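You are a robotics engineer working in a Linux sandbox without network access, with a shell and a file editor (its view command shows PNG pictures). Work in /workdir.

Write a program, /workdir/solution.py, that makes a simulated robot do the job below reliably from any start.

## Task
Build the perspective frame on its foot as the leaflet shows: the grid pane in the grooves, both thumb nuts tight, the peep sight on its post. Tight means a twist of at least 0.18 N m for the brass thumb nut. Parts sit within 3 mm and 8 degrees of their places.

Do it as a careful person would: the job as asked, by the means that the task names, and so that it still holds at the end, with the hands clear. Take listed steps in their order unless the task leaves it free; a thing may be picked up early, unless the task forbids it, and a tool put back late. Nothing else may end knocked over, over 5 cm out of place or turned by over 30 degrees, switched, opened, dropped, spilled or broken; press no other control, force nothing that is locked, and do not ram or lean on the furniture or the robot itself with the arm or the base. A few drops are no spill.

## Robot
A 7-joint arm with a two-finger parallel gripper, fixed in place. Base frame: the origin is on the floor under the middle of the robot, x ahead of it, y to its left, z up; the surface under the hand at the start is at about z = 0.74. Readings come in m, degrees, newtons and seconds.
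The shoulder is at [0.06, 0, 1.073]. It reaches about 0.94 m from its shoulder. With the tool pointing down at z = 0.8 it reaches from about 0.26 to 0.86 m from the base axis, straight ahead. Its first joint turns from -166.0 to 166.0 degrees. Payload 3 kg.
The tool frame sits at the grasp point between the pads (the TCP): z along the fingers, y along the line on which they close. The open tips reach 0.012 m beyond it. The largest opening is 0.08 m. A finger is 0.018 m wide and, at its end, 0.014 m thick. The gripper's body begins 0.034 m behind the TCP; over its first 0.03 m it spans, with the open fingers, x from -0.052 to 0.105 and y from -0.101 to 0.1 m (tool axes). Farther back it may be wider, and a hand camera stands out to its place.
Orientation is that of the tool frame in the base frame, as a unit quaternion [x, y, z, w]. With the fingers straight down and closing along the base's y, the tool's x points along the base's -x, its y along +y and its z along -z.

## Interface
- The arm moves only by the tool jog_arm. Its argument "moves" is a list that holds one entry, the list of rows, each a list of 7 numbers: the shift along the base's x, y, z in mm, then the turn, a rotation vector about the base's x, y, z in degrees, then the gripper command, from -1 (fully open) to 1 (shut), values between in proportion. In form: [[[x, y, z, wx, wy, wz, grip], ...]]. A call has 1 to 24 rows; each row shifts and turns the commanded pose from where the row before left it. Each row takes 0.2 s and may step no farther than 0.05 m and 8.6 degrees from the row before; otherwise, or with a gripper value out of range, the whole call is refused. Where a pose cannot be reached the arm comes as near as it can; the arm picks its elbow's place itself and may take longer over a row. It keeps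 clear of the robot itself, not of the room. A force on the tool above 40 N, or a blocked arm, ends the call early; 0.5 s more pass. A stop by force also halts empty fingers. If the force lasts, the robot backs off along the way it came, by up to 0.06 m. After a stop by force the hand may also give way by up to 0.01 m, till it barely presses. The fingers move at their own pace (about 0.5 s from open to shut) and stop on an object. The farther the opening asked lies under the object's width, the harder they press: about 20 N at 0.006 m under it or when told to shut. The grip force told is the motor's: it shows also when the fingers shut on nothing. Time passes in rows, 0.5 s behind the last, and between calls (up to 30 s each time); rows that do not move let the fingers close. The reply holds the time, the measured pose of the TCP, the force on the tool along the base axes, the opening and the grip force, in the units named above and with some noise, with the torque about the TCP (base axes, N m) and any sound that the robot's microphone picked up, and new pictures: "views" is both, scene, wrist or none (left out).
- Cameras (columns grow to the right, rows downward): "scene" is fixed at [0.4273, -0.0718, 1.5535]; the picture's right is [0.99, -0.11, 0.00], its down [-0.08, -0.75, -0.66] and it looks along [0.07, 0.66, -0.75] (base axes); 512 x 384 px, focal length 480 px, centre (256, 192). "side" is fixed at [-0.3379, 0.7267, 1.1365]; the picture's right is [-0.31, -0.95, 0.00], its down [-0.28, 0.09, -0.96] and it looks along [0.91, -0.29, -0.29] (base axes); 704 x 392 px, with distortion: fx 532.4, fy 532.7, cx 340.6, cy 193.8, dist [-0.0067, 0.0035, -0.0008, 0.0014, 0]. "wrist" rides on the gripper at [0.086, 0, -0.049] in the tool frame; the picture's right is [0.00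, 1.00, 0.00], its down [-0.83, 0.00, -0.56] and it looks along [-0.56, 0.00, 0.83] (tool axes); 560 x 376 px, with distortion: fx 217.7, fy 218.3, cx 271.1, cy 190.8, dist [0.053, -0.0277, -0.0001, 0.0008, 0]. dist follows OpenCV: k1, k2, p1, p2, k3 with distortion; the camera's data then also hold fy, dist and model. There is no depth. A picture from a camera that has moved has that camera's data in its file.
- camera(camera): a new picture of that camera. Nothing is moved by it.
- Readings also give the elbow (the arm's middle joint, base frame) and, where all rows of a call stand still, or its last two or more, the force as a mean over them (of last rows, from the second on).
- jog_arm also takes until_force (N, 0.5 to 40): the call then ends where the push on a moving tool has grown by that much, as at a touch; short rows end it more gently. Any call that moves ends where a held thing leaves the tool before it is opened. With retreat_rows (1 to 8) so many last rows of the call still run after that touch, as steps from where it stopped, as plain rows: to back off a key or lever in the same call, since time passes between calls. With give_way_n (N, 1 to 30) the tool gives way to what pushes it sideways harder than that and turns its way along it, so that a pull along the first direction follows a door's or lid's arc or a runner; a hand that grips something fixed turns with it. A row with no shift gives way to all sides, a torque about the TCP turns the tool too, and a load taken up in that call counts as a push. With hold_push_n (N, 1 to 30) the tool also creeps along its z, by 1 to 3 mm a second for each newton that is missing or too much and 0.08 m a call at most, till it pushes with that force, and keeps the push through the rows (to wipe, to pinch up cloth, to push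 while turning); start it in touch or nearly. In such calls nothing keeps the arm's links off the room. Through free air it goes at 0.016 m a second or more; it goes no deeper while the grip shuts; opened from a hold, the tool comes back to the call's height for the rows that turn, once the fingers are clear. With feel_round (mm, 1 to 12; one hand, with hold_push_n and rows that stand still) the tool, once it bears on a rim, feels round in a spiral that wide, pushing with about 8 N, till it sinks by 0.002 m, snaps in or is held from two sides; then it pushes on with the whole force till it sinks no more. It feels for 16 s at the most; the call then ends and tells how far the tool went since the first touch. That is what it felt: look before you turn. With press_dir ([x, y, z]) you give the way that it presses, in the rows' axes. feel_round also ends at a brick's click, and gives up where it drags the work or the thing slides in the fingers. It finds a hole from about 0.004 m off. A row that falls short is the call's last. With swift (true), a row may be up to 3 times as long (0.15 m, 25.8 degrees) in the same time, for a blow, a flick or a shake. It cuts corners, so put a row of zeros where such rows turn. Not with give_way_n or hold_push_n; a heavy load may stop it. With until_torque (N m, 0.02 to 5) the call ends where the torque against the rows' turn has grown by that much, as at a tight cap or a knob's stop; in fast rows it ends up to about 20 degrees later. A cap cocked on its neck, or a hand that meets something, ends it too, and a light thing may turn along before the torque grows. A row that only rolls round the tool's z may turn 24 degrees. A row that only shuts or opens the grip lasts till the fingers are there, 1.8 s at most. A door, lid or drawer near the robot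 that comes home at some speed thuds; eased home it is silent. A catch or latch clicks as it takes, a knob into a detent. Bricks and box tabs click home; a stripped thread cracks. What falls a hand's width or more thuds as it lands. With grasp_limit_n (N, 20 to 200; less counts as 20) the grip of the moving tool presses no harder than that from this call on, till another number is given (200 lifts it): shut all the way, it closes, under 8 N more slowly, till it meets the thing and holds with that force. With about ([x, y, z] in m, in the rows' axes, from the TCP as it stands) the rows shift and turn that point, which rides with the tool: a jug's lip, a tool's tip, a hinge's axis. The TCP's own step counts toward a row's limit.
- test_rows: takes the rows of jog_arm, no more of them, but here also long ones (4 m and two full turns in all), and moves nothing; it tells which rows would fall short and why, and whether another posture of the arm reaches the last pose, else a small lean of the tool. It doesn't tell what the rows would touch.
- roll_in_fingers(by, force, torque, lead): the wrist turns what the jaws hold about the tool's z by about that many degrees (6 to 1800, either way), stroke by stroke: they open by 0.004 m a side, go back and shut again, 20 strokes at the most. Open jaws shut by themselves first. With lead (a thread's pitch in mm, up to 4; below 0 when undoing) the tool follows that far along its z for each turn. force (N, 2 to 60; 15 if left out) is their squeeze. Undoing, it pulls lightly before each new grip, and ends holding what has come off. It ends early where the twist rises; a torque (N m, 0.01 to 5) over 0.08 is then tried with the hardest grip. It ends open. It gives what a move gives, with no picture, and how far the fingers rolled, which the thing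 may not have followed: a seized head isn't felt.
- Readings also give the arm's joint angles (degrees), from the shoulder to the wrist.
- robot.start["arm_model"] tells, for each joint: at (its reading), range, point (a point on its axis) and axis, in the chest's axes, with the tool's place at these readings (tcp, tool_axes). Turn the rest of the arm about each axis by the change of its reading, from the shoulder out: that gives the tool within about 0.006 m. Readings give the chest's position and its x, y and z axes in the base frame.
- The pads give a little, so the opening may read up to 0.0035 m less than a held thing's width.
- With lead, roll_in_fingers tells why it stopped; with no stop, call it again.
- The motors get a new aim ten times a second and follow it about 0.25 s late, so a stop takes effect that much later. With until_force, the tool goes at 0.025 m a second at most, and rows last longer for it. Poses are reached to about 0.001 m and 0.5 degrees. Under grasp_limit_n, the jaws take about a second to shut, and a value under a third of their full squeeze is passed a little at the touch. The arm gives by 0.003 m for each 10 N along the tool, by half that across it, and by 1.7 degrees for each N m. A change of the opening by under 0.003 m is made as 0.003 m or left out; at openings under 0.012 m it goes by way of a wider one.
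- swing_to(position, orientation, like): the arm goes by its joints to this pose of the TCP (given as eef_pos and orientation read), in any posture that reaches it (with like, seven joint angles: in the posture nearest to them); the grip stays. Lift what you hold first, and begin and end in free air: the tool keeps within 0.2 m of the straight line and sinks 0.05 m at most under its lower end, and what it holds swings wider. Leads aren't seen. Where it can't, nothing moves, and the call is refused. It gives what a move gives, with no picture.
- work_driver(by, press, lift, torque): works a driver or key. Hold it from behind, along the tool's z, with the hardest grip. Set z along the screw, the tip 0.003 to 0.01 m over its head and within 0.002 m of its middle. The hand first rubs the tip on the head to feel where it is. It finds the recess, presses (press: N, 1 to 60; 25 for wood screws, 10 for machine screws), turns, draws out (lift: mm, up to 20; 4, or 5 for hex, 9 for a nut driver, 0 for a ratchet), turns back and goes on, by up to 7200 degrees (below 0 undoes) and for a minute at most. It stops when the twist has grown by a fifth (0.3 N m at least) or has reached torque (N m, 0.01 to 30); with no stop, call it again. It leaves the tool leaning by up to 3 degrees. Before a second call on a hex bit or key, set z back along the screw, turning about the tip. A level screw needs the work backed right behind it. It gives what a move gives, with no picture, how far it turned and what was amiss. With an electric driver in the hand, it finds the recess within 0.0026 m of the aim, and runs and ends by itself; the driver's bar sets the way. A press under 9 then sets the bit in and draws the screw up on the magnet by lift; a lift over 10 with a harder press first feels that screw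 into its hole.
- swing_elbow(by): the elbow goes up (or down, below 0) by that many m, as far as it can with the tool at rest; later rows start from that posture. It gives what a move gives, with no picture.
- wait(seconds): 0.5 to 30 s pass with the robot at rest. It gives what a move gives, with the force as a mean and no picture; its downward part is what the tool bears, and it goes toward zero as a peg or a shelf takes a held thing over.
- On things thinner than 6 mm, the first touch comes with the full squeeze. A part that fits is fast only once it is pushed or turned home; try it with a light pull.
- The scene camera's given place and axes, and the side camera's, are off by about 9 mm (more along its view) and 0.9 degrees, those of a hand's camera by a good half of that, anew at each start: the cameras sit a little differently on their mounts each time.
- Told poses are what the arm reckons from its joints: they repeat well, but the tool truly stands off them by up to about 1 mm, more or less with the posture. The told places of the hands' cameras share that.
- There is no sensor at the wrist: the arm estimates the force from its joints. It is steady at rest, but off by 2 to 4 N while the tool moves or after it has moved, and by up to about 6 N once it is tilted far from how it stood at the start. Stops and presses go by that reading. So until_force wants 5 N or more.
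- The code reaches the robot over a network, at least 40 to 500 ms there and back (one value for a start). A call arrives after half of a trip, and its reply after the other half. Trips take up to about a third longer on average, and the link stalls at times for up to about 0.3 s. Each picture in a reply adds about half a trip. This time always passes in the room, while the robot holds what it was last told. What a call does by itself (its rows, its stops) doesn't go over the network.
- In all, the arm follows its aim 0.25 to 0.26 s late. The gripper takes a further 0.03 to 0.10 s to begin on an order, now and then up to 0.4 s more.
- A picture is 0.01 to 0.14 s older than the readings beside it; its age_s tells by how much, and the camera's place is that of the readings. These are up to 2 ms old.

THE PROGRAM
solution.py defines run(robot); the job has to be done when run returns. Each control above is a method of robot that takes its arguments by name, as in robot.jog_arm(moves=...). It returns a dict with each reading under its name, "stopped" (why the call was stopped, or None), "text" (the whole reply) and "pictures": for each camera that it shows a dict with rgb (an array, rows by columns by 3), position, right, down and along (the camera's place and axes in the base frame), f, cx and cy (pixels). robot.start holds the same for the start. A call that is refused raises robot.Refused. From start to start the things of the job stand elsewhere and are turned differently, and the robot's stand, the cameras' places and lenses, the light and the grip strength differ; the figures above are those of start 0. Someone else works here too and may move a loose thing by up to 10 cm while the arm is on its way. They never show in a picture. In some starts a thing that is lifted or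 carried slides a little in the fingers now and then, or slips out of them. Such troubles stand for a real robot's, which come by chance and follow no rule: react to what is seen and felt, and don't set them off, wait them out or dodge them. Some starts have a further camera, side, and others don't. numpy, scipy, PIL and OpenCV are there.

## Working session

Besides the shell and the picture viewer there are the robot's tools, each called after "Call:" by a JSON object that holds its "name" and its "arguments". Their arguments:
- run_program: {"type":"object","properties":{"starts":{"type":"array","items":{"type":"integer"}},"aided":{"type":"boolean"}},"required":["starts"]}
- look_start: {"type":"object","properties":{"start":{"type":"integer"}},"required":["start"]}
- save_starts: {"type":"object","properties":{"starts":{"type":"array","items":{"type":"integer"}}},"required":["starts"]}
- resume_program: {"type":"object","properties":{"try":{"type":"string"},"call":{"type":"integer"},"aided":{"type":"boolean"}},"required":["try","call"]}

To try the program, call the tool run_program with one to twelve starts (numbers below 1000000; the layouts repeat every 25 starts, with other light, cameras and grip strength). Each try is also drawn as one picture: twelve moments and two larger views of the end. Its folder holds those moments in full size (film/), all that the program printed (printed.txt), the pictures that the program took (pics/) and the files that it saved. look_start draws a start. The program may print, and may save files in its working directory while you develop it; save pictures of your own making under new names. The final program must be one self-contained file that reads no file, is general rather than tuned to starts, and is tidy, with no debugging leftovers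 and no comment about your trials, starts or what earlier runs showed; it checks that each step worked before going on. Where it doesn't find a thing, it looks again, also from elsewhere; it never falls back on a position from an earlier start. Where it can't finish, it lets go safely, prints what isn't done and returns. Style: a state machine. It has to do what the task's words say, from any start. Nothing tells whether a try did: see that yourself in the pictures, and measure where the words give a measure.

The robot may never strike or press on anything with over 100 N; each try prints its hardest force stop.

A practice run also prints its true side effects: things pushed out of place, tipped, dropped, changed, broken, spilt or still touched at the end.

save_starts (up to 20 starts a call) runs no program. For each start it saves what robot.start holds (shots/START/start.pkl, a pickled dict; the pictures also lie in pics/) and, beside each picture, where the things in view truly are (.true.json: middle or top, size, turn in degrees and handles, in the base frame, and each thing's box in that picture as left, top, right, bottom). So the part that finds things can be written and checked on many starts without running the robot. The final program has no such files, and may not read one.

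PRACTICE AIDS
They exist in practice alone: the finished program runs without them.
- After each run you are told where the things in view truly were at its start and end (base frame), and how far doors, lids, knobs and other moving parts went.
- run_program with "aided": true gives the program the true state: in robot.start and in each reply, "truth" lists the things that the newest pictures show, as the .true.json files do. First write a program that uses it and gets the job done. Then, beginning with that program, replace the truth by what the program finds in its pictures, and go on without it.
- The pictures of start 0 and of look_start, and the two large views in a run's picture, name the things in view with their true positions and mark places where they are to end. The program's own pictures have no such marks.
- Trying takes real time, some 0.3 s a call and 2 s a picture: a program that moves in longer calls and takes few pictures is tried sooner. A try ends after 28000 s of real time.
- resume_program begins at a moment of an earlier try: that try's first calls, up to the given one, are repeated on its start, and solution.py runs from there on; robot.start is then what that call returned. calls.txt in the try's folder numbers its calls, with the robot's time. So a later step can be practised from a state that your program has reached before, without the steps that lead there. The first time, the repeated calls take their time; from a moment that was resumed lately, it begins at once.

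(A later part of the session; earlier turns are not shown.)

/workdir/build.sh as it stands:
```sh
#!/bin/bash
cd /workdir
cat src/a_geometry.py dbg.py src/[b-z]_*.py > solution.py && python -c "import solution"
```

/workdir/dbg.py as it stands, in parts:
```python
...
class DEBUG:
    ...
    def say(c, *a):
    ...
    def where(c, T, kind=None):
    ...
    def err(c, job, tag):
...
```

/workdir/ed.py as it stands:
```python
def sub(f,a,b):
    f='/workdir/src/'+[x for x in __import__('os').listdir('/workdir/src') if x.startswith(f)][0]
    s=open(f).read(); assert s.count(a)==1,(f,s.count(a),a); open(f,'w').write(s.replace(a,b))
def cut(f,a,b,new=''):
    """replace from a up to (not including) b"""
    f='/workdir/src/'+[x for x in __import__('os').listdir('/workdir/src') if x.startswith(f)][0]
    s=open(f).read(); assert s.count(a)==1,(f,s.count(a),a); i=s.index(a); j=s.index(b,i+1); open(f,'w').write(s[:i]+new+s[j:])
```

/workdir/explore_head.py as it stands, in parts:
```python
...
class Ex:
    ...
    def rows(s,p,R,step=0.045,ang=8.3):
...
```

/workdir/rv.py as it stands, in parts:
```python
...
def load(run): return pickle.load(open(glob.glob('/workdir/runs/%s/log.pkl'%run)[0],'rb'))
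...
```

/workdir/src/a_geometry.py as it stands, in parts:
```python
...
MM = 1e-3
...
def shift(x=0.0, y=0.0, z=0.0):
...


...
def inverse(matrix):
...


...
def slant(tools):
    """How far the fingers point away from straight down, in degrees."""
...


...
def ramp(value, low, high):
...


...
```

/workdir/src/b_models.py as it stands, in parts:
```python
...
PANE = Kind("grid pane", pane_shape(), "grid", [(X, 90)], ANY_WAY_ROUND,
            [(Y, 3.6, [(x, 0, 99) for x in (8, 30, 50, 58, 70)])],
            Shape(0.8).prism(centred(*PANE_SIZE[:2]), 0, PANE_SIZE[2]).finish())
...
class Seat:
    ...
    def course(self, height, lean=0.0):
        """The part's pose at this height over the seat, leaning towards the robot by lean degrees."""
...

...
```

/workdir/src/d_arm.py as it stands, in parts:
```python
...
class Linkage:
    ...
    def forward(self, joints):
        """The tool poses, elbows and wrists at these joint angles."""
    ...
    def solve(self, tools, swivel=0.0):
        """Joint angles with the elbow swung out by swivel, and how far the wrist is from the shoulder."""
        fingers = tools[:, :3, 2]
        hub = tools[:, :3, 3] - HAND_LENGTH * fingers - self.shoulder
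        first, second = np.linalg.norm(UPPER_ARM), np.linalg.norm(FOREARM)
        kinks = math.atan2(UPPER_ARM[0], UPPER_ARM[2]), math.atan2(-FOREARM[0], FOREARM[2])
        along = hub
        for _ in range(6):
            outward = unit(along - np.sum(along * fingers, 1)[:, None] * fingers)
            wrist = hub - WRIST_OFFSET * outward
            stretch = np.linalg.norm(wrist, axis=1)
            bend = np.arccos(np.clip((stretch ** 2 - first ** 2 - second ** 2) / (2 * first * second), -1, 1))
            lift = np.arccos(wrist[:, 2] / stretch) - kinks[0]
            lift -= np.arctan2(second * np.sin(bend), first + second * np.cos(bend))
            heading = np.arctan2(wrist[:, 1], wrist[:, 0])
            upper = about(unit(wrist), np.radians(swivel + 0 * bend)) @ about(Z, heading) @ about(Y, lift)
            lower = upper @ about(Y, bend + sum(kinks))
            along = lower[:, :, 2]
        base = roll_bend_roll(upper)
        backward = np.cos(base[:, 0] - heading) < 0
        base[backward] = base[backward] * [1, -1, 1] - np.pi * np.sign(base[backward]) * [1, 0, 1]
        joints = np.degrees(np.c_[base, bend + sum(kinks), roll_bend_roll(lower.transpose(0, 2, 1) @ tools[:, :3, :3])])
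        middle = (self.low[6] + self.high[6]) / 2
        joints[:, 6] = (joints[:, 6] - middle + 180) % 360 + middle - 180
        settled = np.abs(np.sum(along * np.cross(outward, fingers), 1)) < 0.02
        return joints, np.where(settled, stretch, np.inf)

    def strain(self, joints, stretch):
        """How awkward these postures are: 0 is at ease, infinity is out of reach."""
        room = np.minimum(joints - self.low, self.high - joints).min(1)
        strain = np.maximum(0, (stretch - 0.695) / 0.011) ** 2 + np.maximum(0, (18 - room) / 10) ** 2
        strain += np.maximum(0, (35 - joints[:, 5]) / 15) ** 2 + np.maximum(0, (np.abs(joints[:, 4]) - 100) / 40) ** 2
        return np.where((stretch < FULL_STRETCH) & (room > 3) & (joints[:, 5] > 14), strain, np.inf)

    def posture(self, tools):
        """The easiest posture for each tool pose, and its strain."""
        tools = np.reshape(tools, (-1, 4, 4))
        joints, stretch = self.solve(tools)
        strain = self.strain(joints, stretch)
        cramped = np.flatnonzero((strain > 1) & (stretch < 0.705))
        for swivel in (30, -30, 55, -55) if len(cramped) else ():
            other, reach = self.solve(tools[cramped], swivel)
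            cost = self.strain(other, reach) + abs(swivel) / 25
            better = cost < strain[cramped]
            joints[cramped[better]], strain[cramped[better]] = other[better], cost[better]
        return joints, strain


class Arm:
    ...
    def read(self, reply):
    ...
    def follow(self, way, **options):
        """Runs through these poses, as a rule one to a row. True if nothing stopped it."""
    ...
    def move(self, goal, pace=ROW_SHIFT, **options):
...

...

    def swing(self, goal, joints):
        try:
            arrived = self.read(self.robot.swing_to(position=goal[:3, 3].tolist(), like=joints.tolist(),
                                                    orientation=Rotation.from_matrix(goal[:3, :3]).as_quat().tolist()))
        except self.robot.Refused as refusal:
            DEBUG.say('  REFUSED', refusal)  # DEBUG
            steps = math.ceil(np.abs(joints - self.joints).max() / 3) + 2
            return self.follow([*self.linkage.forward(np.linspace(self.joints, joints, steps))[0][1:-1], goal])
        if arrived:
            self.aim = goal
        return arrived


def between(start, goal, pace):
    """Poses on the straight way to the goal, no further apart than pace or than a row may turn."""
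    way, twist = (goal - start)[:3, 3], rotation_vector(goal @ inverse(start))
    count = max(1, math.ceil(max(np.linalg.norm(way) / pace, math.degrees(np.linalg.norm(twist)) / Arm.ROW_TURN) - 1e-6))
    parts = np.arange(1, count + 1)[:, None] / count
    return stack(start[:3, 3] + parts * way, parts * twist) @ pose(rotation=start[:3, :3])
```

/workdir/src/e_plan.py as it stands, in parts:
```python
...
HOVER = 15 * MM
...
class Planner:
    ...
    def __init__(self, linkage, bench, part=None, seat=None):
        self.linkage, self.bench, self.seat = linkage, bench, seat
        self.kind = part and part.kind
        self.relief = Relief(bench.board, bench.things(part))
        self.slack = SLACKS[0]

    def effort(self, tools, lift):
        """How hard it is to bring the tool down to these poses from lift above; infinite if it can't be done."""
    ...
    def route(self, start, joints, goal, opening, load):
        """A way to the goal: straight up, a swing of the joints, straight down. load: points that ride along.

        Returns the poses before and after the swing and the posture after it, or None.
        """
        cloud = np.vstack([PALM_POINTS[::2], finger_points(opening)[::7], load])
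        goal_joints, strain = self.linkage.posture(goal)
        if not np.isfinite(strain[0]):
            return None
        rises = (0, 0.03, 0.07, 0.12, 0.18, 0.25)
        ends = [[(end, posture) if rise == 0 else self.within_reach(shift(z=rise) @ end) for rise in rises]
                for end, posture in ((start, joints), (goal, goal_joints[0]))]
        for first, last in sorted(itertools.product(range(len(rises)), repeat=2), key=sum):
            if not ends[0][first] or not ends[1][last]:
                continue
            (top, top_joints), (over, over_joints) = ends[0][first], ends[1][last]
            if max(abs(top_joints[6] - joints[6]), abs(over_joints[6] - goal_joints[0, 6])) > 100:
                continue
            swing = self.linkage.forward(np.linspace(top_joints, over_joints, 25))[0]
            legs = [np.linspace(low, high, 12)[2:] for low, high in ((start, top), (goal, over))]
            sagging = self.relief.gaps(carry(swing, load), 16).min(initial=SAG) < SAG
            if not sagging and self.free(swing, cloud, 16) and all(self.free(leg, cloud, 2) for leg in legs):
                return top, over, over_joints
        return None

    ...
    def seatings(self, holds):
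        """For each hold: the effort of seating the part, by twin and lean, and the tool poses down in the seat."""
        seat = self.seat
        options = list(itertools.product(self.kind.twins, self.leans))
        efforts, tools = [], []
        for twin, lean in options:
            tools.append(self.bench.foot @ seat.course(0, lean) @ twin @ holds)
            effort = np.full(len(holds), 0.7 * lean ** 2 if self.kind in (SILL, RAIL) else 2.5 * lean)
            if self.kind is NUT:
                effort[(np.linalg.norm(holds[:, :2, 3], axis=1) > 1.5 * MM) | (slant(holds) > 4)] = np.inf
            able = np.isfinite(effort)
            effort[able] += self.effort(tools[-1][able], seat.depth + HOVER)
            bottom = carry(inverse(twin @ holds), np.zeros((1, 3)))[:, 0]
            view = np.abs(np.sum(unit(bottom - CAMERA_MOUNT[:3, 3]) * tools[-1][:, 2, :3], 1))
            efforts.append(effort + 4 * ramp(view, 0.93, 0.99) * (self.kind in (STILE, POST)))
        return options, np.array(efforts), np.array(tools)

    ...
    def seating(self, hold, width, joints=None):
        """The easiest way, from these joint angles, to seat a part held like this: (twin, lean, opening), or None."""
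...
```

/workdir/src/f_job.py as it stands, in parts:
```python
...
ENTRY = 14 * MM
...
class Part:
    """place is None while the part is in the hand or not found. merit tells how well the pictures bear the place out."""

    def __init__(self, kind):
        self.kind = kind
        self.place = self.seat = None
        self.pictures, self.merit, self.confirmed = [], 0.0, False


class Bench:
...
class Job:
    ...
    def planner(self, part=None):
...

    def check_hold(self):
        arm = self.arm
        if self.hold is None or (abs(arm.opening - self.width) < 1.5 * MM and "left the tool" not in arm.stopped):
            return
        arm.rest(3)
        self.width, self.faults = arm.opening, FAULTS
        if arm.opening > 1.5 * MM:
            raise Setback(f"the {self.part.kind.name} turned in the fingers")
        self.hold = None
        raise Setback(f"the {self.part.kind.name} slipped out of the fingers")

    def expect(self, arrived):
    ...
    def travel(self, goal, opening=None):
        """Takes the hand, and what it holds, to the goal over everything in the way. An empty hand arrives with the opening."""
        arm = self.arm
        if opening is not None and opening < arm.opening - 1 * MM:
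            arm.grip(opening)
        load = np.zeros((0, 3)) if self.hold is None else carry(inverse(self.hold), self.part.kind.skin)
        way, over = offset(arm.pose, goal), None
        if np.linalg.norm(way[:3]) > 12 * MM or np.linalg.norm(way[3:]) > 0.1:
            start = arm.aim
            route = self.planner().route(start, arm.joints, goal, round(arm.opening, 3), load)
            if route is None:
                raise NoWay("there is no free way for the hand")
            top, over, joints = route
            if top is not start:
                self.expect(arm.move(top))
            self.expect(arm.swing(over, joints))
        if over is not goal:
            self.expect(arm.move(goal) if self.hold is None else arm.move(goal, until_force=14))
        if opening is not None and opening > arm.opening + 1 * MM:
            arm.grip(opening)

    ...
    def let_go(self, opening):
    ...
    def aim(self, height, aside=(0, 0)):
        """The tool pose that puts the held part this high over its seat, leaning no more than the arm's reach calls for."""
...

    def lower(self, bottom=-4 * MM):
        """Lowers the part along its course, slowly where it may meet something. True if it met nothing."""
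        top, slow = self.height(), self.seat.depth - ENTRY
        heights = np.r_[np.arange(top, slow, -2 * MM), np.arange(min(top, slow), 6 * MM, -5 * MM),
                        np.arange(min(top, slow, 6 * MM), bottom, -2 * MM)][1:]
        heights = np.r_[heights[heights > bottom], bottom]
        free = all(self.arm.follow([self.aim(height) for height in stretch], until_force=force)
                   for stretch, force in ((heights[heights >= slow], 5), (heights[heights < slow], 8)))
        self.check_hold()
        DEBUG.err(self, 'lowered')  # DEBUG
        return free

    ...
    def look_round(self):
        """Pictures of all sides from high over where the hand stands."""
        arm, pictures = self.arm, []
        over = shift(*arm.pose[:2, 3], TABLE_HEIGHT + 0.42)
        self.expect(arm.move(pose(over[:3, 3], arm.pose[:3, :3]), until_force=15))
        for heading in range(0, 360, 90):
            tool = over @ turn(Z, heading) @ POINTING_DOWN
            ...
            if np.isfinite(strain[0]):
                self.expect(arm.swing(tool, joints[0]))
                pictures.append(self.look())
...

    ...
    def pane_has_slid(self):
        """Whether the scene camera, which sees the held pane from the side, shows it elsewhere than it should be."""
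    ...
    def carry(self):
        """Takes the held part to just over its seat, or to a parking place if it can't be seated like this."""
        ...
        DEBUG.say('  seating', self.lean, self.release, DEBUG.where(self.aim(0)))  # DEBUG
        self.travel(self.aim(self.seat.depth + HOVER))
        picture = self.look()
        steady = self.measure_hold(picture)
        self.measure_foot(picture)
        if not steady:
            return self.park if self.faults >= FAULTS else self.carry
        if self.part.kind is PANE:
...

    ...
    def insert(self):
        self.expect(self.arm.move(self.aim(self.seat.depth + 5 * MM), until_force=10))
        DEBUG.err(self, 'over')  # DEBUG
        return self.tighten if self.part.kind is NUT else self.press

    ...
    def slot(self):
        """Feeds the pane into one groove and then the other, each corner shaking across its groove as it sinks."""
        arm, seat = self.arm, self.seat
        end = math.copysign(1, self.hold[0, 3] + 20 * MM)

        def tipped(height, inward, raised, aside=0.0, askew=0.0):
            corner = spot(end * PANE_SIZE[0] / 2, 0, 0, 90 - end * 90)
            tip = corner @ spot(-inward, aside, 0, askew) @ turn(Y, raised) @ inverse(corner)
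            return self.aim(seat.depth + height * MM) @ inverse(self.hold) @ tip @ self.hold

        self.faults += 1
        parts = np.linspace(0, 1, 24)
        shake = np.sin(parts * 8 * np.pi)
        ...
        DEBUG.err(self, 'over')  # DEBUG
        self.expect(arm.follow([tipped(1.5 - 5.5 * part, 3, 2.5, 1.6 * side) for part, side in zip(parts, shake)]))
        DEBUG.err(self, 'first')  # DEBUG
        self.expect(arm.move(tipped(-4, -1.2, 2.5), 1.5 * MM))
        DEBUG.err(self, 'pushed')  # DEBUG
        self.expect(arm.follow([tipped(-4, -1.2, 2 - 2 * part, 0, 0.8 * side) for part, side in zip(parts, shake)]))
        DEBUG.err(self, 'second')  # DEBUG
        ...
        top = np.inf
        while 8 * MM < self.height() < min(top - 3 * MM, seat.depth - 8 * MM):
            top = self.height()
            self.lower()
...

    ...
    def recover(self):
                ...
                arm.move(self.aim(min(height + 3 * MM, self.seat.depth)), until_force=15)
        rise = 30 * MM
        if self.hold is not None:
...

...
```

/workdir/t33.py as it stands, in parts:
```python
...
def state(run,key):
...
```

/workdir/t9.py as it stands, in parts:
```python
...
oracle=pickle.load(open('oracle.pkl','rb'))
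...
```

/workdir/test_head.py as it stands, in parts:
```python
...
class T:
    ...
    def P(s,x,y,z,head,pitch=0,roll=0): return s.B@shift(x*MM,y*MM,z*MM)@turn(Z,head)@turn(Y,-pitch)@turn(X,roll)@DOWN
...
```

```bash
cd /workdir; cp -r src src_bak_2030; cat > fix1.py <<'EOF'
from ed import *
sub('d_', "        backward = np.cos(base[:, 0] - heading) < 0\n", "        backward = (np.cos(base[:, 0] - heading) < 0) & (swivel == 0)\n")
sub('d_', "np.maximum(0, (np.abs(joints[:, 4]) - 100) / 40) ** 2\n", "12 * ramp(np.abs(joints[:, 4]), 95, 130)\n")
cut('d_', "    def swing(self, goal, joints):", "\n\ndef between", '''    def swing(self, goal, before, after):
        """Swings from one posture to the other; an arm that cannot do that takes the tool the same way in rows."""
        if np.abs(self.joints - before).max() < 45:
            with contextlib.suppress(self.robot.Refused):
                arrived = self.read(self.robot.swing_to(position=goal[:3, 3].tolist(), like=after.tolist(),
                                                        orientation=Rotation.from_matrix(goal[:3, :3]).as_quat().tolist()))
                self.aim = goal if arrived else self.pose
                return arrived
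        DEBUG.say('  ROWS instead', self.joints.round(), before.round(), after.round())  # DEBUG
        steps = math.ceil(np.abs(after - before).max() / 3) + 2
        return self.follow([*self.linkage.forward(np.linspace(before, after, steps))[0][1:-1], goal])
''')
sub('e_', "        Returns the poses before and after the swing and the posture after it, or None.", "        Returns the poses before and after the swing and the postures there, or None.")
sub('e_', "                return top, over, over_joints", "                return top, over, top_joints, over_joints")
sub('f_', "            top, over, joints = route\n", "            top, over, *postures = route\n")
sub('f_', "arm.swing(over, joints))", "arm.swing(over, *postures))")
sub('f_', "arm.swing(tool, joints[0]))", "arm.swing(tool, arm.joints, joints[0]))")
EOF
python fix1.py; ./build.sh; cat t10.py | head -30; cat off.py; python - <<'EOF'
from t10 import *
print(list(oracle))
for n in oracle:
    for r in oracle[n]:
        if 'sight' in r[0] and r[1][2,2]<0.9: print(n, r[1][:3,2].round(2))
EOF
```

```text
from t9 import *
def perr(k,A,B):
    if k is NUT: 
        a=angle_between(A[:3,2],B[:3,2]); return 1000*np.linalg.norm(carry(A,k.shape.middle)-carry(B,k.shape.middle)),min(a,180-a)
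    return min(((1000*np.linalg.norm(carry(A@t,k.shape.middle)-carry(B,k.shape.middle)),np.degrees(np.linalg.norm(offset(A@t,B)[3:]))) for t in k.twins),key=sum)
if __name__=='__main__':
  for n in (list(map(int,sys.argv[1:])) or oracle):
    L,P,bo,fo=loadsurvey(n); pale=pale_wood(P,fo)
    things=[(BOARD,bo),(FOOT,fo),(ROOM,bo)]+[(KINDS[r[0]].shape,r[1]) for r in oracle[n] if KINDS[r[0]] in HOLDERS]
    line=''; t0=time.time()
    for k in (SILL,RAIL,NUT,NUT,SIGHT):
        F=Search(P,k,pale,things,bo).best()
        if F is None: line+=' %s none|'%k.name[-4:]; continue
        e=min((perr(k,F.place,r[1]) for r in oracle[n] if r[0]==k.name),key=sum)
        line+=' %s %.2f %.1f %.0f|'%(k.name[-4:],F.merit,*e); things.append((k.shape,F.place))
    print(n,line,'%.0fs'%(time.time()-t0),flush=True)
import pickle,glob,time,os,sys,types
for f in sorted(glob.glob('/workdir/src/*.py')):
    exec(compile(open(f).read(),f,'exec'))
    if f.endswith('a_geometry.py'): exec(open('/workdir/dbg.py').read())
DEBUG.out=sys.stdout
from vw import sheet,Image
def fake(r): return types.SimpleNamespace(pose=pose(r['eef_pos'],Rotation.from_quat(r['orientation']).as_matrix()),opening=r['opening'])
def pic(r,mount=CAMERA_MOUNT): return Picture(r['pictures']['wrist'],fake(r),mount)
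def surveys(): return sorted(glob.glob('/workdir/runs/00[89]_*/log.pkl'))
def draw(p,things,scale=2,gam=0.7,flip=True,crop=None):
    im=cv2.resize((255*(p.rgb/255.)**gam).astype(np.uint8),None,fx=scale,fy=scale,interpolation=cv2.INTER_CUBIC)
    for s,T in things:
        o=Outline(p,s,T,[t for t in things if t[1] is not T or t[0] is not s])
        if not len(o.shown): continue
        for u,sh in zip((o.lay(T)[1]+0.5)*scale-0.5,o.share): cv2.circle(im,(int(round(u[0]*16)),int(round(u[1]*16))),10,(0,255,0) if sh>0.16 else (255,0,255),-1,cv2.LINE_AA,4)
    if crop is not None:
        c=p.project(np.array(crop[0]))[0]*scale; r=int(crop[1]*scale); im=cv2.getRectSubPix(im,(2*r,2*r),(float(np.clip(round(c[0]),0,im.shape[1]-1)),float(np.clip(round(c[1]),0,im.shape[0]-1))))
    return im[::-1,::-1].copy() if flip else im
[100, 101, 102, 103, 104, 105, 106, 107, 108, 109, 110, 111, 112, 113, 114, 115, 116, 118, 119, 120, 121, 122, 123, 124]
100 [-0.72 -0.67 -0.16]
102 [-0.91 -0.39 -0.16]
112 [-0.72 -0.68 -0.16]
121 [-0.54 -0.83  0.17]
122 [-0.77 -0.62 -0.16]
```

```bash
cd /workdir; (E=12 timeout 500 python t13.py 100 102 112 109 > o1.txt 2>&1 &) ; E=12 timeout 500 python t13.py 121 122 105 107 > o2.txt 2>&1; sleep 5; cat o1.txt o2.txt | cut -c1-260
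```

```text
100 peep sight  [74 s2.2 g[ 0. 14. 13.] w20 sl47 roll-0 5s seat lean 0.0 sl53]
102 peep sight  [55 s2.2 g[  0. -13.   8.] w20 sl6 roll0 3s park (66,-69,46) z[ 0.86 -0.49 -0.16] sl1 tip5 dz-0] [43 s2.2 g[  0. -14.  13.] w20 sl46 roll-0 3s seat lean 0.0 sl53]
112 left thumb n  [14 s2.2 g[ 0. -1. 15.] w27 sl5 roll0 1s park (-200,-30,12) z[-0.  0.  1.] sl7 tip168 dz-0] [2 s2.2 g[-0. -0. 16.] w27 sl0 roll0 1s seat lean 0.0 sl0]
112 peep sight  [68 s2.2 g[ 0. 14. 13.] w20 sl47 roll-0 4s seat lean 0.0 sl53]
109 right thumb   [15 s2.2 g[-1.  2. 12.] w27 sl7 roll0 2s park (-200,-30,12) z[0. 0. 1.] sl12 tip156 dz-0] [2 s2.2 g[-0. -0. 16.] w27 sl0 roll0 1s seat lean 0.0 sl0]
121 right thumb   [13 s2.2 g[-0. -0. 19.] w27 sl50 roll-4 2s seat lean 0.0 sl0]
121 left thumb n  [116 s2.2 g[-3. -6. -5.] w27 sl52 roll-0 7s park (92,-80,50) z[-1.  0.  0.] sl32 tip154 dz-0] [17 s2.2 g[ 0.  7. 10.] w27 sl30 roll-0 3s park (-85,-80,37) z[ 0. -0.  1.] sl20 tip40 dz-0] [2 s2.2 g[-0. -0. 16.] w27 sl0 roll0 1s seat lean 0.0 s
121 peep sight  [17 s2.2 g[-3.  0. 26.] w5 sl10 roll0 5s park (66,-69,46) z[ 0.85 -0.49  0.17] sl5 tip5 dz-0] [7 s2.2 g[-4.  0. 35.] w5 sl42 roll0 0s seat lean 0.0 sl37]
122 left stile  [13 s2.2 g[ 0.  0. 80.] w23 sl23 roll-0 2s park (-200,-30,12) z[0. 0. 1.] sl22 tip0 dz0] [2 s2.2 g[  0.  -0. 101.] w23 sl8 roll-0 1s seat lean 0.0 sl8]
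122 right thumb   [14 s2.2 g[ 1.  2. 12.] w27 sl7 roll0 1s park (-200,-30,12) z[0. 0. 1.] sl2 tip155 dz-0] [2 s2.2 g[-0. -0. 16.] w27 sl0 roll-0 1s seat lean 0.0 sl0]
122 peep sight  [45 s2.2 g[ 0. 11. 24.] w30 sl24 roll-0 3s park (85,-80,37) z[0. 0. 1.] sl70 tip5 dz-0] [1 s2.2 g[ 0.  0. 30.] w5 sl0 roll-0 1s seat lean 0.0 sl0]
105 head rail  [59 s2.2 g[ 33. -16.   6.] w12 sl20 roll-13 1s park (0,-82,48) z[-0.  0. -1.] sl47 tip45 dz2] [3 s2.2 g[28.  0. -3.] w18 sl0 roll0 0s seat lean 0.0 sl0]
107 right thumb   [22 s2.2 g[ 0. -3.  6.] w27 sl7 roll0 3s park (-200,-30,12) z[0. 0. 1.] sl17 tip65 dz0] [2 s2.2 g[ 0.  0. 16.] w27 sl0 roll0 1s seat lean 0.0 sl0]
```

```bash
cd /workdir; python - <<'EOF'
from ed import *
sub('d_', "12 * ramp(np.abs(joints[:, 4]), 95, 130)\n", "np.maximum(0, (np.abs(joints[:, 4]) - 100) / 40) ** 2\n")
EOF
python t33.py; sed -n '/== pick the peep sight/,$p' runs/033_start300/debug.txt | grep -v truth | cut -c1-150 | sed -n 1,24p;  sed -n '/== carry the peep sight call 279/,$p' runs/033_start300/debug.txt | grep -v truth | cut -c1-150 | sed -n 1,12p;
```

```text
   .0 t0 [ 182.4  465.4 1037.4] F [0. 0. 0.] T [0. 0. 0.] op 80.0 0 q [ 75  -9   0 134   0  55  75]  
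[ 70.  47.   2.  92. -77.  40. -61.] (array([[ -16.3 ,   61.55,   66.96,  124.63, -145.33,   42.97,  101.51]]), array([3.49]))
0 ('(-195.3,-22.3,77.3) z[ 0.37  0.63 -0.69] x60', array([ 72.,  47.,   0.,  92., -76.,  39., -61.]))
0.03 ('(-195.3,-22.3,107.3) z[ 0.37  0.63 -0.69] x60', array([ 72.,  44.,   0.,  93., -74.,  39., -64.]))
0.07 ('(-195.3,-22.3,147.3) z[ 0.37  0.63 -0.69] x60', array([ 72.,  39.,   0.,  95., -71.,  40., -68.]))
0.12 ('(-195.3,-22.3,197.3) z[ 0.37  0.63 -0.69] x60', array([ 72.,  34.,   0.,  97., -66.,  42., -73.]))
0.18 ('(-195.3,-22.4,257.3) z[ 0.37  0.63 -0.69] x60', array([ 73.,  29.,   0.,  97., -62.,  44., -79.]))
0.25 ('(-195.3,-22.4,327.3) z[ 0.37  0.63 -0.69] x60', array([ 73.,  24.,   0.,  95., -56.,  48., -87.]))
0 ('(0.2,-79.8,118.7) z[ 0.    0.79 -0.61] x-90', array([ -16.,   62.,   67.,  125., -145.,   43.,  102.]))
0.03 ('(0.2,-79.8,148.7) z[ 0.    0.79 -0.61] x-90', array([ -19.,   60.,   71.,  126., -141.,   43.,   99.]))
0.07 ('(2.8,-99.6,188.7) z[ 0.    0.79 -0.61] x-90', array([ -25.,   57.,   77.,  131., -136.,   43.,   96.]))
0.12 None
0.18 None
0.25 None
[ 140.  -66. -114.  142. -154.   43.  -84.] (array([[ -16.41,   61.49,   67.05,  124.75, -145.07,   42.97,  101.33]]), array([3.47]))
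0 ('(93.5,-199.3,65.2) z[ 0.02  0.73 -0.69] x88', array([ -37.,   60.,   64.,  142., -154.,   40.,  -78.]))
0.03 ('(93.5,-199.4,95.2) z[ 0.02  0.73 -0.69] x88', array([ -41.,   59.,   69.,  144., -149.,   40.,  -81.]))
0.07 ('(93.5,-199.4,135.2) z[ 0.02  0.73 -0.69] x88', array([ -46.,   57.,   76.,  146., -142.,   39.,  -86.]))
0.12 ('(93.5,-199.4,185.2) z[ 0.02  0.73 -0.69] x88', array([ -52.,   55.,   84.,  148., -132.,   38.,  -93.]))
0.18 None
0.25 ('(93.5,-199.4,315.2) z[ 0.02  0.73 -0.69] x88', array([ -65.,   55.,  107.,  149., -104.,   39., -112.]))
0 ('(0.2,-80.4,119.0) z[ 0.    0.79 -0.61] x-90', array([ -16.,   61.,   67.,  125., -145.,   43.,  101.]))
0.03 ('(0.2,-80.5,149.0) z[ 0.    0.79 -0.61] x-90', array([ -19.,   60.,   71.,  126., -141.,   43.,   98.]))
0.07 ('(4.1,-110.2,189.0) z[ 0.    0.79 -0.61] x-90', array([ -27.,   57.,   78.,  133., -136.,   44.,   96.]))
0.12 None
0.18 None
0.25 None
== pick the peep sight call 201 real 1427
  picking 32.1 (93.5,-198.6,20.1) z[ 0.02  0.73 -0.69] x88 grasp [ 0.   11.96 11.13] 0.02 0.038 
   .202 t777 [ -0.1 -68.1 138.1] F [ 0.2 -0.6 -1.7] T [ 0.18 -0.1  -0.03] op 19.5 0 q [ 52  30   0 107   0  43  98]  
   .203 t783 [  93.2 -198.   314.5] F [ 1.3  1.8 -0.1] T [ 0.23  0.31 -0.21] op 19.5 0 q [ 113  -50  -73  148 -103   35 -110]  
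   .204 t785 [  94.  -198.    65.8] F [ 2.   1.4 -0.7] T [ 0.2   0.28 -0.13] op 19.5 0 q [ 140  -66 -114  142 -154   43  -84]  
   .205 t786 [  93.8 -198.1   65.7] F [ 1.8  1.1 -0.2] T [ 0.18  0.3  -0.15] op 37.4 0 q [ 140  -66 -114  142 -154   43  -84]  
   .206 t787 [  93.8 -198.1   65.7] F [ 1.8  1.1 -0.1] T [ 0.18  0.3  -0.15] op 37.4 0 q [ 140  -66 -114  142 -154   43  -84]  
  refit 0.77 0.60 [-0.01 0.08 0.00 | -0.01 0.02 0.00] [-0.03 0.13 0.77 | 0.00 -0.05 0.01]
   .207 t788 [  93.3 -199.2   46.2] F [2.4 1.8 0.4] T [ 0.13  0.3  -0.2 ] op 37.4 0 q [ 141  -68 -117  141 -157   44  -83]  
   .208 t789 [  93.7 -199.5   20.9] F [ 0.8  1.  -0.2] T [ 0.05  0.05 -0.2 ] op 37.4 0 q [ 143  -70 -120  139 -160   44  -82]  
   .209 t790 [  93.6 -199.6   20.9] F [ 0.8  1.  -0.2] T [ 0.05  0.04 -0.2 ] op 19.5 35 q [ 143  -70 -120  139 -160   44  -82]  
  opening 19.5
   .210 t793 [  94. -199.   65.] F [ 2.3  1.6 -1.2] T [ 0.22  0.29 -0.26] op 19.5 35 q [ 140  -66 -114  142 -154   43  -84]  
== examine the peep sight call 210 real 1446
== carry the peep sight call 210 real 1446
  seating 0 0.035 (0.2,-80.5,94.5) z[ 0.    0.79 -0.61] x-90
   .211 t794 [  93.  -199.4   95.7] F [ 0.1  1.7 -1.2] T [ 0.28  0.12 -0.27] op 19.5 35 q [ 137  -62 -110  144 -149   42  -85]  
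  REFUSED it found no way there; nothing moved
   .212 t799 [ 215.3 -129.4  422.2] F [ 3.3  1.7 -0.9] T [ 0.32 -0.12 -0.37] op 19.5 35 q [ 120  -64  -75  143 -155   67  -56]  
   .213 t804 [  90.4 -128.1   70.9] F [ 4.3  1.5 -1.2] T [ 0.26  0.26 -0.29] op 19.5 35 q [ 148  -82 -111  137 -158   73    8]  
   .214 t806 [  61.8 -133.1   51.6] F [ 1.8  1.8 -0.1] T [ 0.12  0.16 -0.28] op 19.5 35 q [ 151  -81 -112  135 -154   69   22] stopped in row 5: the f
SETBACK the hand was stopped: stopped in row 5: the force on the tool passed its limit at 40 N (the readings are from after the stop); the commanded p
== recover the peep sight call 214 real 1462
   .215 t808 [  62.1 -133.2   81.4] F [ 0.7  1.6 -0.7] T [ 0.29  0.05 -0.36] op 19.5 35 q [ 149  -79 -108  137 -150   70   21]  
== carry the peep sight call 279 real 1601
  seating 0 0.035 (0.2,-79.8,94.2) z[ 0.    0.79 -0.61] x-90
SETBACK there is no free way for the hand 
== recover the peep sight call 279 real 1601
   .280 t958 [-195.3  -23.   108.1] F [ 1.8  1.3 -2.1] T [ 0.2   0.22 -0.36] op 19.5 35 q [ 70  44   3  94 -75  41 -63]  
== examine the peep sight call 280 real 1603
== carry the peep sight call 280 real 1603
  seating 0 0.035 (0.2,-79.8,94.2) z[ 0.    0.79 -0.61] x-90
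SETBACK there is no free way for the hand 
== recover the peep sight call 280 real 1604
   .281 t960 [-195.3  -23.1  138. ] F [ 3.4  1.8 -0.9] T [ 0.16  0.33 -0.37] op 19.5 35 q [ 69  40   4  95 -74  42 -66]  
== examine the peep sight call 281 real 1606
```

```bash
cd /workdir; python - <<'EOF'
import pickle
s=pickle.load(open('shots/0/start.pkl','rb')); print(s['arm_model']['range'])
EOF
sed -n '/== pick the peep sight/,$p' runs/033_start302/debug.txt | grep -v truth | cut -c1-150 | sed -n 1,40p
```

```text
[[-164.0, 164.0], [-99.0, 99.0], [-164.0, 164.0], [6.0, 174.0], [-164.0, 164.0], [-33.0, 179.0], [-209.0, 119.0]]
== pick the peep sight call 398 real 1768
  picking 30.1 (260.3,-176.9,20.5) z[ 0.27  0.68 -0.68] x68 grasp [ -0.   -11.96  11.13] 0.02 0.032 
   .399 t1189 [ -0.  -68.2 138. ] F [-0.2 -0.8 -1.5] T [ 0.11 -0.04 -0.16] op 19.7 0 q [ 52  30   0 107   0  43 -82]  
   .400 t1193 [ 261.  -176.6   95.2] F [ 0.  -2.3 -1. ] T [0.43 0.01 0.02] op 19.7 0 q [ -32   37   52  131 -152   27  -53]  
   .401 t1194 [ 260.4 -177.1   65.2] F [ 0.4 -2.6 -0.1] T [0.49 0.05 0.17] op 19.7 0 q [ -30   42   50  130 -155   30  -52]  
   .402 t1195 [ 260.4 -177.2   65.2] F [ 0.4 -2.6 -0.2] T [0.48 0.04 0.17] op 31.6 0 q [ -30   42   50  130 -155   30  -52]  
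   .403 t1196 [ 260.4 -177.2   65.2] F [ 0.4 -2.6 -0.2] T [0.49 0.04 0.17] op 31.6 0 q [ -30   42   50  130 -155   30  -52]  
  refit 0.76 0.66 [-0.04 0.17 0.23 | 0.60 -0.07 0.17] [0.04 -0.05 0.56 | -0.00 -0.35 -0.06]
   .404 t1197 [ 260.6 -177.5   45. ] F [ 0.5 -2.5 -0.3] T [0.32 0.13 0.13] op 31.6 0 q [ -29   45   48  129 -156   31  -53]  
   .405 t1199 [ 260.6 -177.4   20. ] F [-0.2 -2.3  0.6] T [ 0.25 -0.03  0.16] op 31.6 0 q [ -27   49   46  128 -159   33  -52]  
   .406 t1200 [ 260.7 -177.6   19.5] F [-0.4 -2.6  0.2] T [ 0.31 -0.01  0.16] op 19.7 22 q [ -27   49   46  128 -159   33  -52]  
  opening 19.7
   .407 t1202 [ 260.8 -177.7   65. ] F [ 0.2 -1.5 -1.1] T [ 0.33 -0.05  0.04] op 19.7 22 q [ -30   42   49  130 -154   29  -53]  
== examine the peep sight call 407 real 1792
== carry the peep sight call 407 real 1792
  seating 0 0.035 (-0.3,-78.9,94.7) z[ 0.    0.79 -0.61] x-90
  REFUSED it found no way there; nothing moved
   .408 t1208 [ 137.1 -115.6   93.2] F [ 0.3 -1.6  0.2] T [0.25 0.07 0.03] op 19.7 22 q [ -37   70   69  131 -148   46   -3]  
   .409 t1213 [ 18.4 -81.9 139.5] F [ 1.8 -2.  -0.5] T [0.46 0.18 0.08] op 19.7 22 q [ -28   81   77  129 -146   55   68]  
   .410 t1215 [  0.1 -78.9 148.5] F [ 1.6 -1.8 -0.2] T [0.28 0.13 0.04] op 19.7 22 q [ -26   82   78  128 -145   56   81]  
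   .411 t1216 [  0.2 -78.6 118.5] F [ 0.1 -0.1  0.7] T [0.13 0.04 0.02] op 19.7 22 q [ -24   80   74  127 -148   53   86]  
   .412 t1217 [  0.2 -78.8 118.6] F [ 0.1 -0.1  0.7] T [0.13 0.04 0.01] op 19.7 23 q [ -24   80   74  127 -148   53   86]  
  hold 0.70 [0.01 0.09 -0.01 | -0.05 -0.34 0.00] slid 0.74 [-0.49 0.11 0.42 | -0.43 -1.08 0.03] 
  foot 0.81 87 [-0.13 -0.25 -0.46 | 0.01 0.04 -0.04]
== insert the peep sight call 412 real 1814
   .413 t1218 [ -0.1 -79.2 108.3] F [ 0.5 -0.4  0.8] T [0.13 0.04 0.1 ] op 19.7 22 q [ -23   81   73  126 -149   53   86]  
  over     [0.24 -0.10 -0.03 | -0.15 0.11 -0.11] h 14.1 (4.6) lean 0.0 t 1218 F [ 0.5 -0.4  0.8] 
== press the peep sight call 413 real 1815
   .414 t1221 [  0.1 -78.8  93.7] F [ 0. -1.  2.] T [ 0.23 -0.12 -0.01] op 19.7 22 q [ -22   82   71  125 -151   53   87] stopped in row 10: the force
  lowered  [0.48 0.34 0.06 | 0.30 -0.13 -0.01] h -0.5 (-10.0) lean 0.0 t 1221 F [ 0. -1.  2.] : the force on the tool changed b
   .415 t1222 [  0.1 -78.8  93.7] F [-0.1 -0.8  0.8] T [ 0.23 -0.11 -0.01] op 34.8 0 q [ -22   82   71  125 -151   53   87]  
   .416 t1223 [  0.3 -79.  138.9] F [ 0.8 -1.1  0.6] T [ 0.13  0.1  -0.05] op 34.8 0 q [ -24   78   76  128 -145   53   85]  
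== inspect the peep sight call 416 real 1820
   .417 t1224 [  0.2 -78.8 138.5] F [ 0.8 -0.9  0.3] T [ 0.16  0.11 -0.05] op 34.8 0 q [ -24   78   76  128 -145   53   85]  
  foot 0.80 81 [-0.21 0.02 -0.22 | -0.01 -0.02 0.02]
  inspect 0.88 100 [0.31 0.10 -0.50 | 0.31 -0.12 0.19]
== choose the peep sight call 417 real 1821
   .418 t1228 [  0.9 -78.9 217.9] F [ 0.8 -1.1 -0.4] T [0.18 0.02 0.08] op 34.8 0 q [ -28   73   85  130 -134   54   80]  
```

```bash
cd /workdir; cat > t34.py <<'EOF'
from t33 import *
job=state('033_start300',(279,'carry')); arm=job.arm
job.twin,job.lean,job.release=job.planner(job.part).seating(job.hold,job.width,arm.joints)
goal=job.aim(job.seat.depth+HOVER); lk=arm.linkage
for r in (0.07,.12,.18,.25):
    for sw in (0,30,-30,55,-55,70,-70):
        T=(shift(z=r)@goal)[None]; j,s=lk.solve(T,sw); print(r,sw,j.round(),s, (1000*np.linalg.norm(lk.forward(j)[0][0,:3,3]-T[0,:3,3])).round(1))
EOF
python t34.py
```

```text
   .0 t0 [ 182.4  465.4 1037.4] F [0. 0. 0.] T [0. 0. 0.] op 80.0 0 q [ 75  -9   0 134   0  55  75]  
0.07 0 [[  51.   20.    0.  116. -148.   10. -208.]] [inf] 17.2
0.07 30 [[  -8.   35.   60.  123. -135.   27.  114.]] [0.48] 0.6
0.07 -30 [[ 112.   37.  -56.  117.  147.   11. -114.]] [inf] 11.2
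0.07 55 [[ -22.   58.   76.  127. -135.   43.   94.]] [0.46] 0.1
0.07 -55 [[128.  59. -72. 123. 136.  26. -82.]] [0.48] 0.8
0.07 70 [[ -26.   72.   81.  129. -138.   52.   84.]] [0.45] 0.0
0.07 -70 [[133.  73. -78. 125. 134.  35. -69.]] [0.47] 0.2
0.12 0 [[ 54.  17.   0. 113. -99.   7. 105.]] [inf] 108.0
0.12 30 [[ -16.   32.   68.  124. -126.   25.  106.]] [0.48] 1.5
0.12 -30 [[117.  34. -63. 115. 115.   9. -83.]] [inf] 58.4
0.12 55 [[ -26.   56.   82.  128. -128.   43.   89.]] [0.46] 0.1
0.12 -55 [[132.  57. -78. 125. 126.  26. -74.]] [0.48] 1.2
0.12 70 [[ -28.   70.   86.  130. -131.   53.   80.]] [0.45] 0.0
0.12 -70 [[135.  71. -83. 127. 126.  36. -64.]] [0.46] 0.3
0.18 0 [[ 53.  12.   0. 109. -47.   9.  52.]] [inf] 155.2
0.18 30 [[ -26.   30.   79.  125. -113.   24.   93.]] [0.47] 2.9
0.18 -30 [[123.  31. -71. 114.  74.  10. -44.]] [inf] 105.2
0.18 55 [[ -30.   54.   90.  128. -118.   43.   82.]] [0.46] 0.2
0.18 -55 [[137.  55. -85. 126. 113.  27. -65.]] [0.47] 1.5
0.18 70 [[ -30.   68.   93.  130. -122.   54.   75.]] [0.45] 0.1
0.18 -70 [[138.  69. -90. 127. 117.  39. -58.]] [0.46] 0.3
0.25 0 [[ 49.   7.   0. 107. -14.  14.  16.]] [inf] 160.7
0.25 30 [[-37.  28.  91. 125. -96.  24.  79.]] [0.47] 3.4
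0.25 -30 [[135.  29. -81. 115.  53.  12. -24.]] [inf] 98.3
0.25 55 [[ -34.   52.   98.  127. -107.   45.   74.]] [0.47] 0.2
0.25 -55 [[141.  52. -94. 125.  99.  29. -55.]] [0.47] 1.4
0.25 70 [[ -32.   66.  101.  128. -113.   56.   70.]] [0.46] 0.1
0.25 -70 [[140.  67. -98. 126. 105.  42. -52.]] [0.47] 0.3
```

```bash
cd /workdir; python - <<'EOF'
from ed import *
sub('d_', "(strain > 1) & (stretch < 0.705))", "(strain > 1) & ((stretch < 0.705) | np.isinf(stretch)))")
EOF
cat > t35.py <<'EOF'
from t33 import *
for call in (279,210):
    job=state('033_start300',(call,'carry')); arm=job.arm
    job.twin,job.lean,job.release=job.planner(job.part).seating(job.hold,job.width,arm.joints)
    goal=job.aim(job.seat.depth+HOVER); P=job.planner()
    j=arm.linkage.posture(arm.aim)[0][0]
    r=P.route(arm.aim,j,goal,round(arm.opening,3),carry(inverse(job.hold),job.part.kind.skin))
    print(r and (DEBUG.where(r[0]),DEBUG.where(r[1]),r[2].round(),r[3].round()))
    for T in arm.linkage.forward(np.linspace(r[2],r[3],7))[0]: print('   ',DEBUG.where(T))
EOF
python t35.py;  (E=12 timeout 500 python t13.py 100 102 112 109 > o1.txt 2>&1 &) ; E=12 timeout 500 python t13.py 121 122 105 107 > o2.txt 2>&1; sleep 5; cat o1.txt o2.txt | cut -c1-260
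```

```text
   .0 t0 [ 182.4  465.4 1037.4] F [0. 0. 0.] T [0. 0. 0.] op 80.0 0 q [ 75  -9   0 134   0  55  75]  
('(-195.3,-22.3,107.3) z[ 0.37  0.63 -0.69] x60', '(0.2,-79.8,238.7) z[ 0.    0.79 -0.61] x-90', array([ 72.,  44.,   0.,  93., -74.,  39., -64.]), array([ -16.,   32.,   68.,  124., -126.,   25.,  106.]))
    (-195.3,-22.0,107.5) z[ 0.37  0.63 -0.69] x60
    (-149.6,-25.2,98.2) z[ 0.31  0.6  -0.74] x25
    (-113.7,-30.6,106.9) z[ 0.24  0.61 -0.76] x1
    (-83.1,-37.2,130.6) z[ 0.17  0.64 -0.75] x-18
    (-54.6,-46.1,164.5) z[ 0.1   0.68 -0.72] x-35
    (-26.8,-59.6,203.0) z[ 0.04  0.74 -0.67] x-58
    (-0.2,-78.9,239.8) z[ 0.    0.79 -0.61] x-90
('(93.5,-199.3,65.2) z[ 0.02  0.73 -0.69] x88', '(0.2,-80.5,189.0) z[ 0.    0.79 -0.61] x-90', array([ -37.,   60.,   64.,  142., -154.,   40.,  -78.]), array([ -22.,   58.,   76.,  127., -135.,   43.,   94.]))
    (93.4,-199.3,65.2) z[ 0.02  0.73 -0.69] x88
    (83.8,-176.2,82.0) z[ 0.03  0.74 -0.68] x48
    (71.6,-154.1,100.5) z[ 0.03  0.75 -0.66] x20
    (57.0,-133.1,120.5) z[ 0.03  0.76 -0.65] x-1
    (40.2,-113.7,142.1) z[ 0.02  0.77 -0.64] x-21
    (21.2,-96.1,165.0) z[ 0.01  0.78 -0.62] x-47
    (0.2,-80.4,189.1) z[ 0.    0.79 -0.61] x-90
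100 peep sight  [33 s2.2 g[ 0. 14. 13.] w20 sl47 roll-0 5s seat lean 0.0 sl53]
102 peep sight  [30 s2.2 g[  0. -14.  13.] w20 sl47 roll-0 4s seat lean 0.0 sl53]
112 peep sight  [24 s2.2 g[ 0. 13. 14.] w20 sl54 roll-0 3s seat lean 0.0 sl45]
109 right thumb   [14 s2.2 g[-0. -0. 19.] w27 sl46 roll0 1s seat lean 0.0 sl0]
121 right thumb   [13 s2.2 g[-0. -0. 19.] w27 sl50 roll-4 2s seat lean 0.0 sl0]
121 left thumb n  [116 s2.2 g[-3. -6. -5.] w27 sl52 roll-0 7s park (92,-80,50) z[-1.  0.  0.] sl32 tip154 dz-0] [17 s2.2 g[ 0.  7. 10.] w27 sl30 roll-0 3s park (-70,-62,37) z[ 0. -0.  1.] sl20 tip40 dz-0] [2 s2.2 g[ 0.  0. 16.] w27 sl0 roll0 1s seat lean 0.0 s
122 left stile  [13 s2.2 g[ 0.  0. 80.] w23 sl23 roll-0 2s park (-200,-30,12) z[0. 0. 1.] sl22 tip0 dz0] [2 s2.2 g[  0.  -0. 101.] w23 sl8 roll-0 1s seat lean 0.0 sl8]
122 peep sight  [33 s2.2 g[ 0. 14. 13.] w20 sl47 roll-0 5s seat lean 0.0 sl53]
105 head rail  [37 s2.2 g[-28. -17.   6.] w12 sl4 roll4 1s park (0,-82,36) z[0. 0. 1.] sl45 tip45 dz-0] [3 s2.2 g[-28.   0.  15.] w18 sl0 roll0 0s seat lean 0.0 sl0]
107 right thumb   [21 s2.2 g[ -2. -10.  10.] w27 sl26 roll-0 3s park (-85,-80,36) z[0. 0. 1.] sl27 tip42 dz-0] [2 s2.2 g[-0. -0. 16.] w27 sl0 roll0 1s seat lean 0.0 sl0]
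```

```bash
cd /workdir; cat > fix2.py <<'EOF'
from ed import *
sub('f_', '''    """place is None while the part is in the hand or not found. merit tells how well the pictures bear the place out."""
''', '''    """place is None while the part is in the hand or not found. merit tells how well the pictures bear the place out.

    steepest is the greatest slant of the hand with which the part may be seated.
    """
''')
sub('f_', "        self.pictures, self.merit, self.confirmed = [], 0.0, False\n", "        self.pictures, self.merit, self.confirmed = [], 0.0, False\n        self.steepest = 90.0\n")
sub('e_', "        self.kind = part and part.kind\n", "        self.part, self.kind = part, part and part.kind\n")
sub('e_', "            able = np.isfinite(effort)\n            effort[able] += self.effort(tools[-1][able], seat.depth + HOVER)\n",
 "            effort[slant(tools[-1]) > self.part.steepest] = np.inf\n            able = np.isfinite(effort)\n            effort[able] += self.effort(tools[-1][able], seat.depth + HOVER)\n")
sub('f_', "        self.travel(self.aim(self.seat.depth + HOVER))\n", """        try:
            self.travel(self.aim(self.seat.depth + HOVER))
        except NoWay:
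            self.part.steepest = max(35, slant(self.aim(0)) - 8)
            raise
""")
sub('f_', "    def lower(self, bottom=-4 * MM):", '''    def astray(self):
        """How far the hand stands beside the part's course, along the foot's axes."""
        return np.abs((self.arm.pose - self.aim(self.height()))[:3, 3] @ self.bench.foot[:3, :2])

    def lower(self, bottom=-4 * MM):''')
cut('f_', "        self.faults += 1\n        parts = np.linspace(0, 1, 24)", "        DEBUG.err(self, 'over')", '''        def shaking(rows):
            return zip(np.linspace(0, 1, rows), np.sin(np.linspace(0, rows * np.pi / 3, rows)))

        self.faults += 1
        self.expect(arm.move(tipped(4, 3, 2.5)))
''')
sub('f_', "1.6 * side) for part, side in zip(parts, shake)]", "1.6 * side) for part, side in shaking(24)]")
sub('f_', "arm.move(tipped(-4, -1.2, 2.5), 1.5 * MM)", "arm.move(tipped(-4, -1.4, 2.5), 1.5 * MM)")
sub('f_', "tipped(-4, -1.2, 2 - 2 * part, 0, 0.8 * side) for part, side in zip(parts, shake)]", "tipped(-4, -1.4, 2 - 2 * part, 0, 0.8 * side) for part, side in shaking(48)]")
sub('f_', "min(top - 3 * MM, seat.depth - 8 * MM):\n", "min(top - 3 * MM, seat.depth - 8 * MM) and self.astray()[0] < 2.5 * MM:\n")
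cut('f_', "        arm = self.arm\n        if self.hold is not None and self.lean is not None:", "        rise = 30 * MM", '''        arm, seat = self.arm, self.seat
        if self.hold is not None and self.lean is not None and self.height() < seat.depth and self.astray().max() < 15 * MM:
            height, pane = self.height(), self.part.kind is PANE
            well_in = height < seat.depth - (8 * MM if pane else ENTRY) and (self.astray() < [2.5 * MM if pane else 5 * MM, 6 * MM]).all()
            if well_in and not (pane and self.pane_has_slid()):
                self.part.place = self.bench.foot @ seat.course(height) @ self.twin
                self.let_go(self.release)
                return self.find
            arm.follow([self.aim(step) for step in np.arange(height + 3 * MM, seat.depth + HOVER, 4 * MM)], until_force=15)
''')
EOF
python fix2.py; sed -i 's/> 1900/> 2700/' dbg.py; ./build.sh; python t35.py | head -3; sed -n '/def recover/,/def finish/p' src/f_job.py
```

```text
   .0 t0 [ 182.4  465.4 1037.4] F [0. 0. 0.] T [0. 0. 0.] op 80.0 0 q [ 75  -9   0 134   0  55  75]  
('(-195.3,-22.3,107.3) z[ 0.37  0.63 -0.69] x60', '(0.2,-79.8,238.7) z[ 0.    0.79 -0.61] x-90', array([ 72.,  44.,   0.,  93., -74.,  39., -64.]), array([ -16.,   32.,   68.,  124., -126.,   25.,  106.]))
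    (-195.3,-22.0,107.5) z[ 0.37  0.63 -0.69] x60
    def recover(self):
        """Backs the hand off. A part that is well into its seat is let go there, not drawn out again."""
        arm, seat = self.arm, self.seat
        if self.hold is not None and self.lean is not None and self.height() < seat.depth and self.astray().max() < 15 * MM:
            height, pane = self.height(), self.part.kind is PANE
            well_in = height < seat.depth - (8 * MM if pane else ENTRY) and (self.astray() < [2.5 * MM if pane else 5 * MM, 6 * MM]).all()
            if well_in and not (pane and self.pane_has_slid()):
                self.part.place = self.bench.foot @ seat.course(height) @ self.twin
                self.let_go(self.release)
                return self.find
            arm.follow([self.aim(step) for step in np.arange(height + 3 * MM, seat.depth + HOVER, 4 * MM)], until_force=15)
        rise = 30 * MM
        if self.hold is not None:
            self.faults += 1
            rise = max(rise, self.planner(self.part).lift(arm.pose @ inverse(self.hold)))
        arm.move(shift(z=rise) @ arm.pose, until_force=15)
        self.check_hold()
        return self.examine if self.hold is not None else self.review if self.part else self.survey

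    def finish(self):
```

```bash
cd /workdir; python - <<'EOF'
from ed import *
sub('f_', "and self.height() < seat.depth and self.astray().max() < 15 * MM:", "and -ENTRY < self.height() < seat.depth and self.astray().max() < 15 * MM:")
EOF
./build.sh; python -m pyflakes solution.py 2>/dev/null | head
```

```text
(no output)
```

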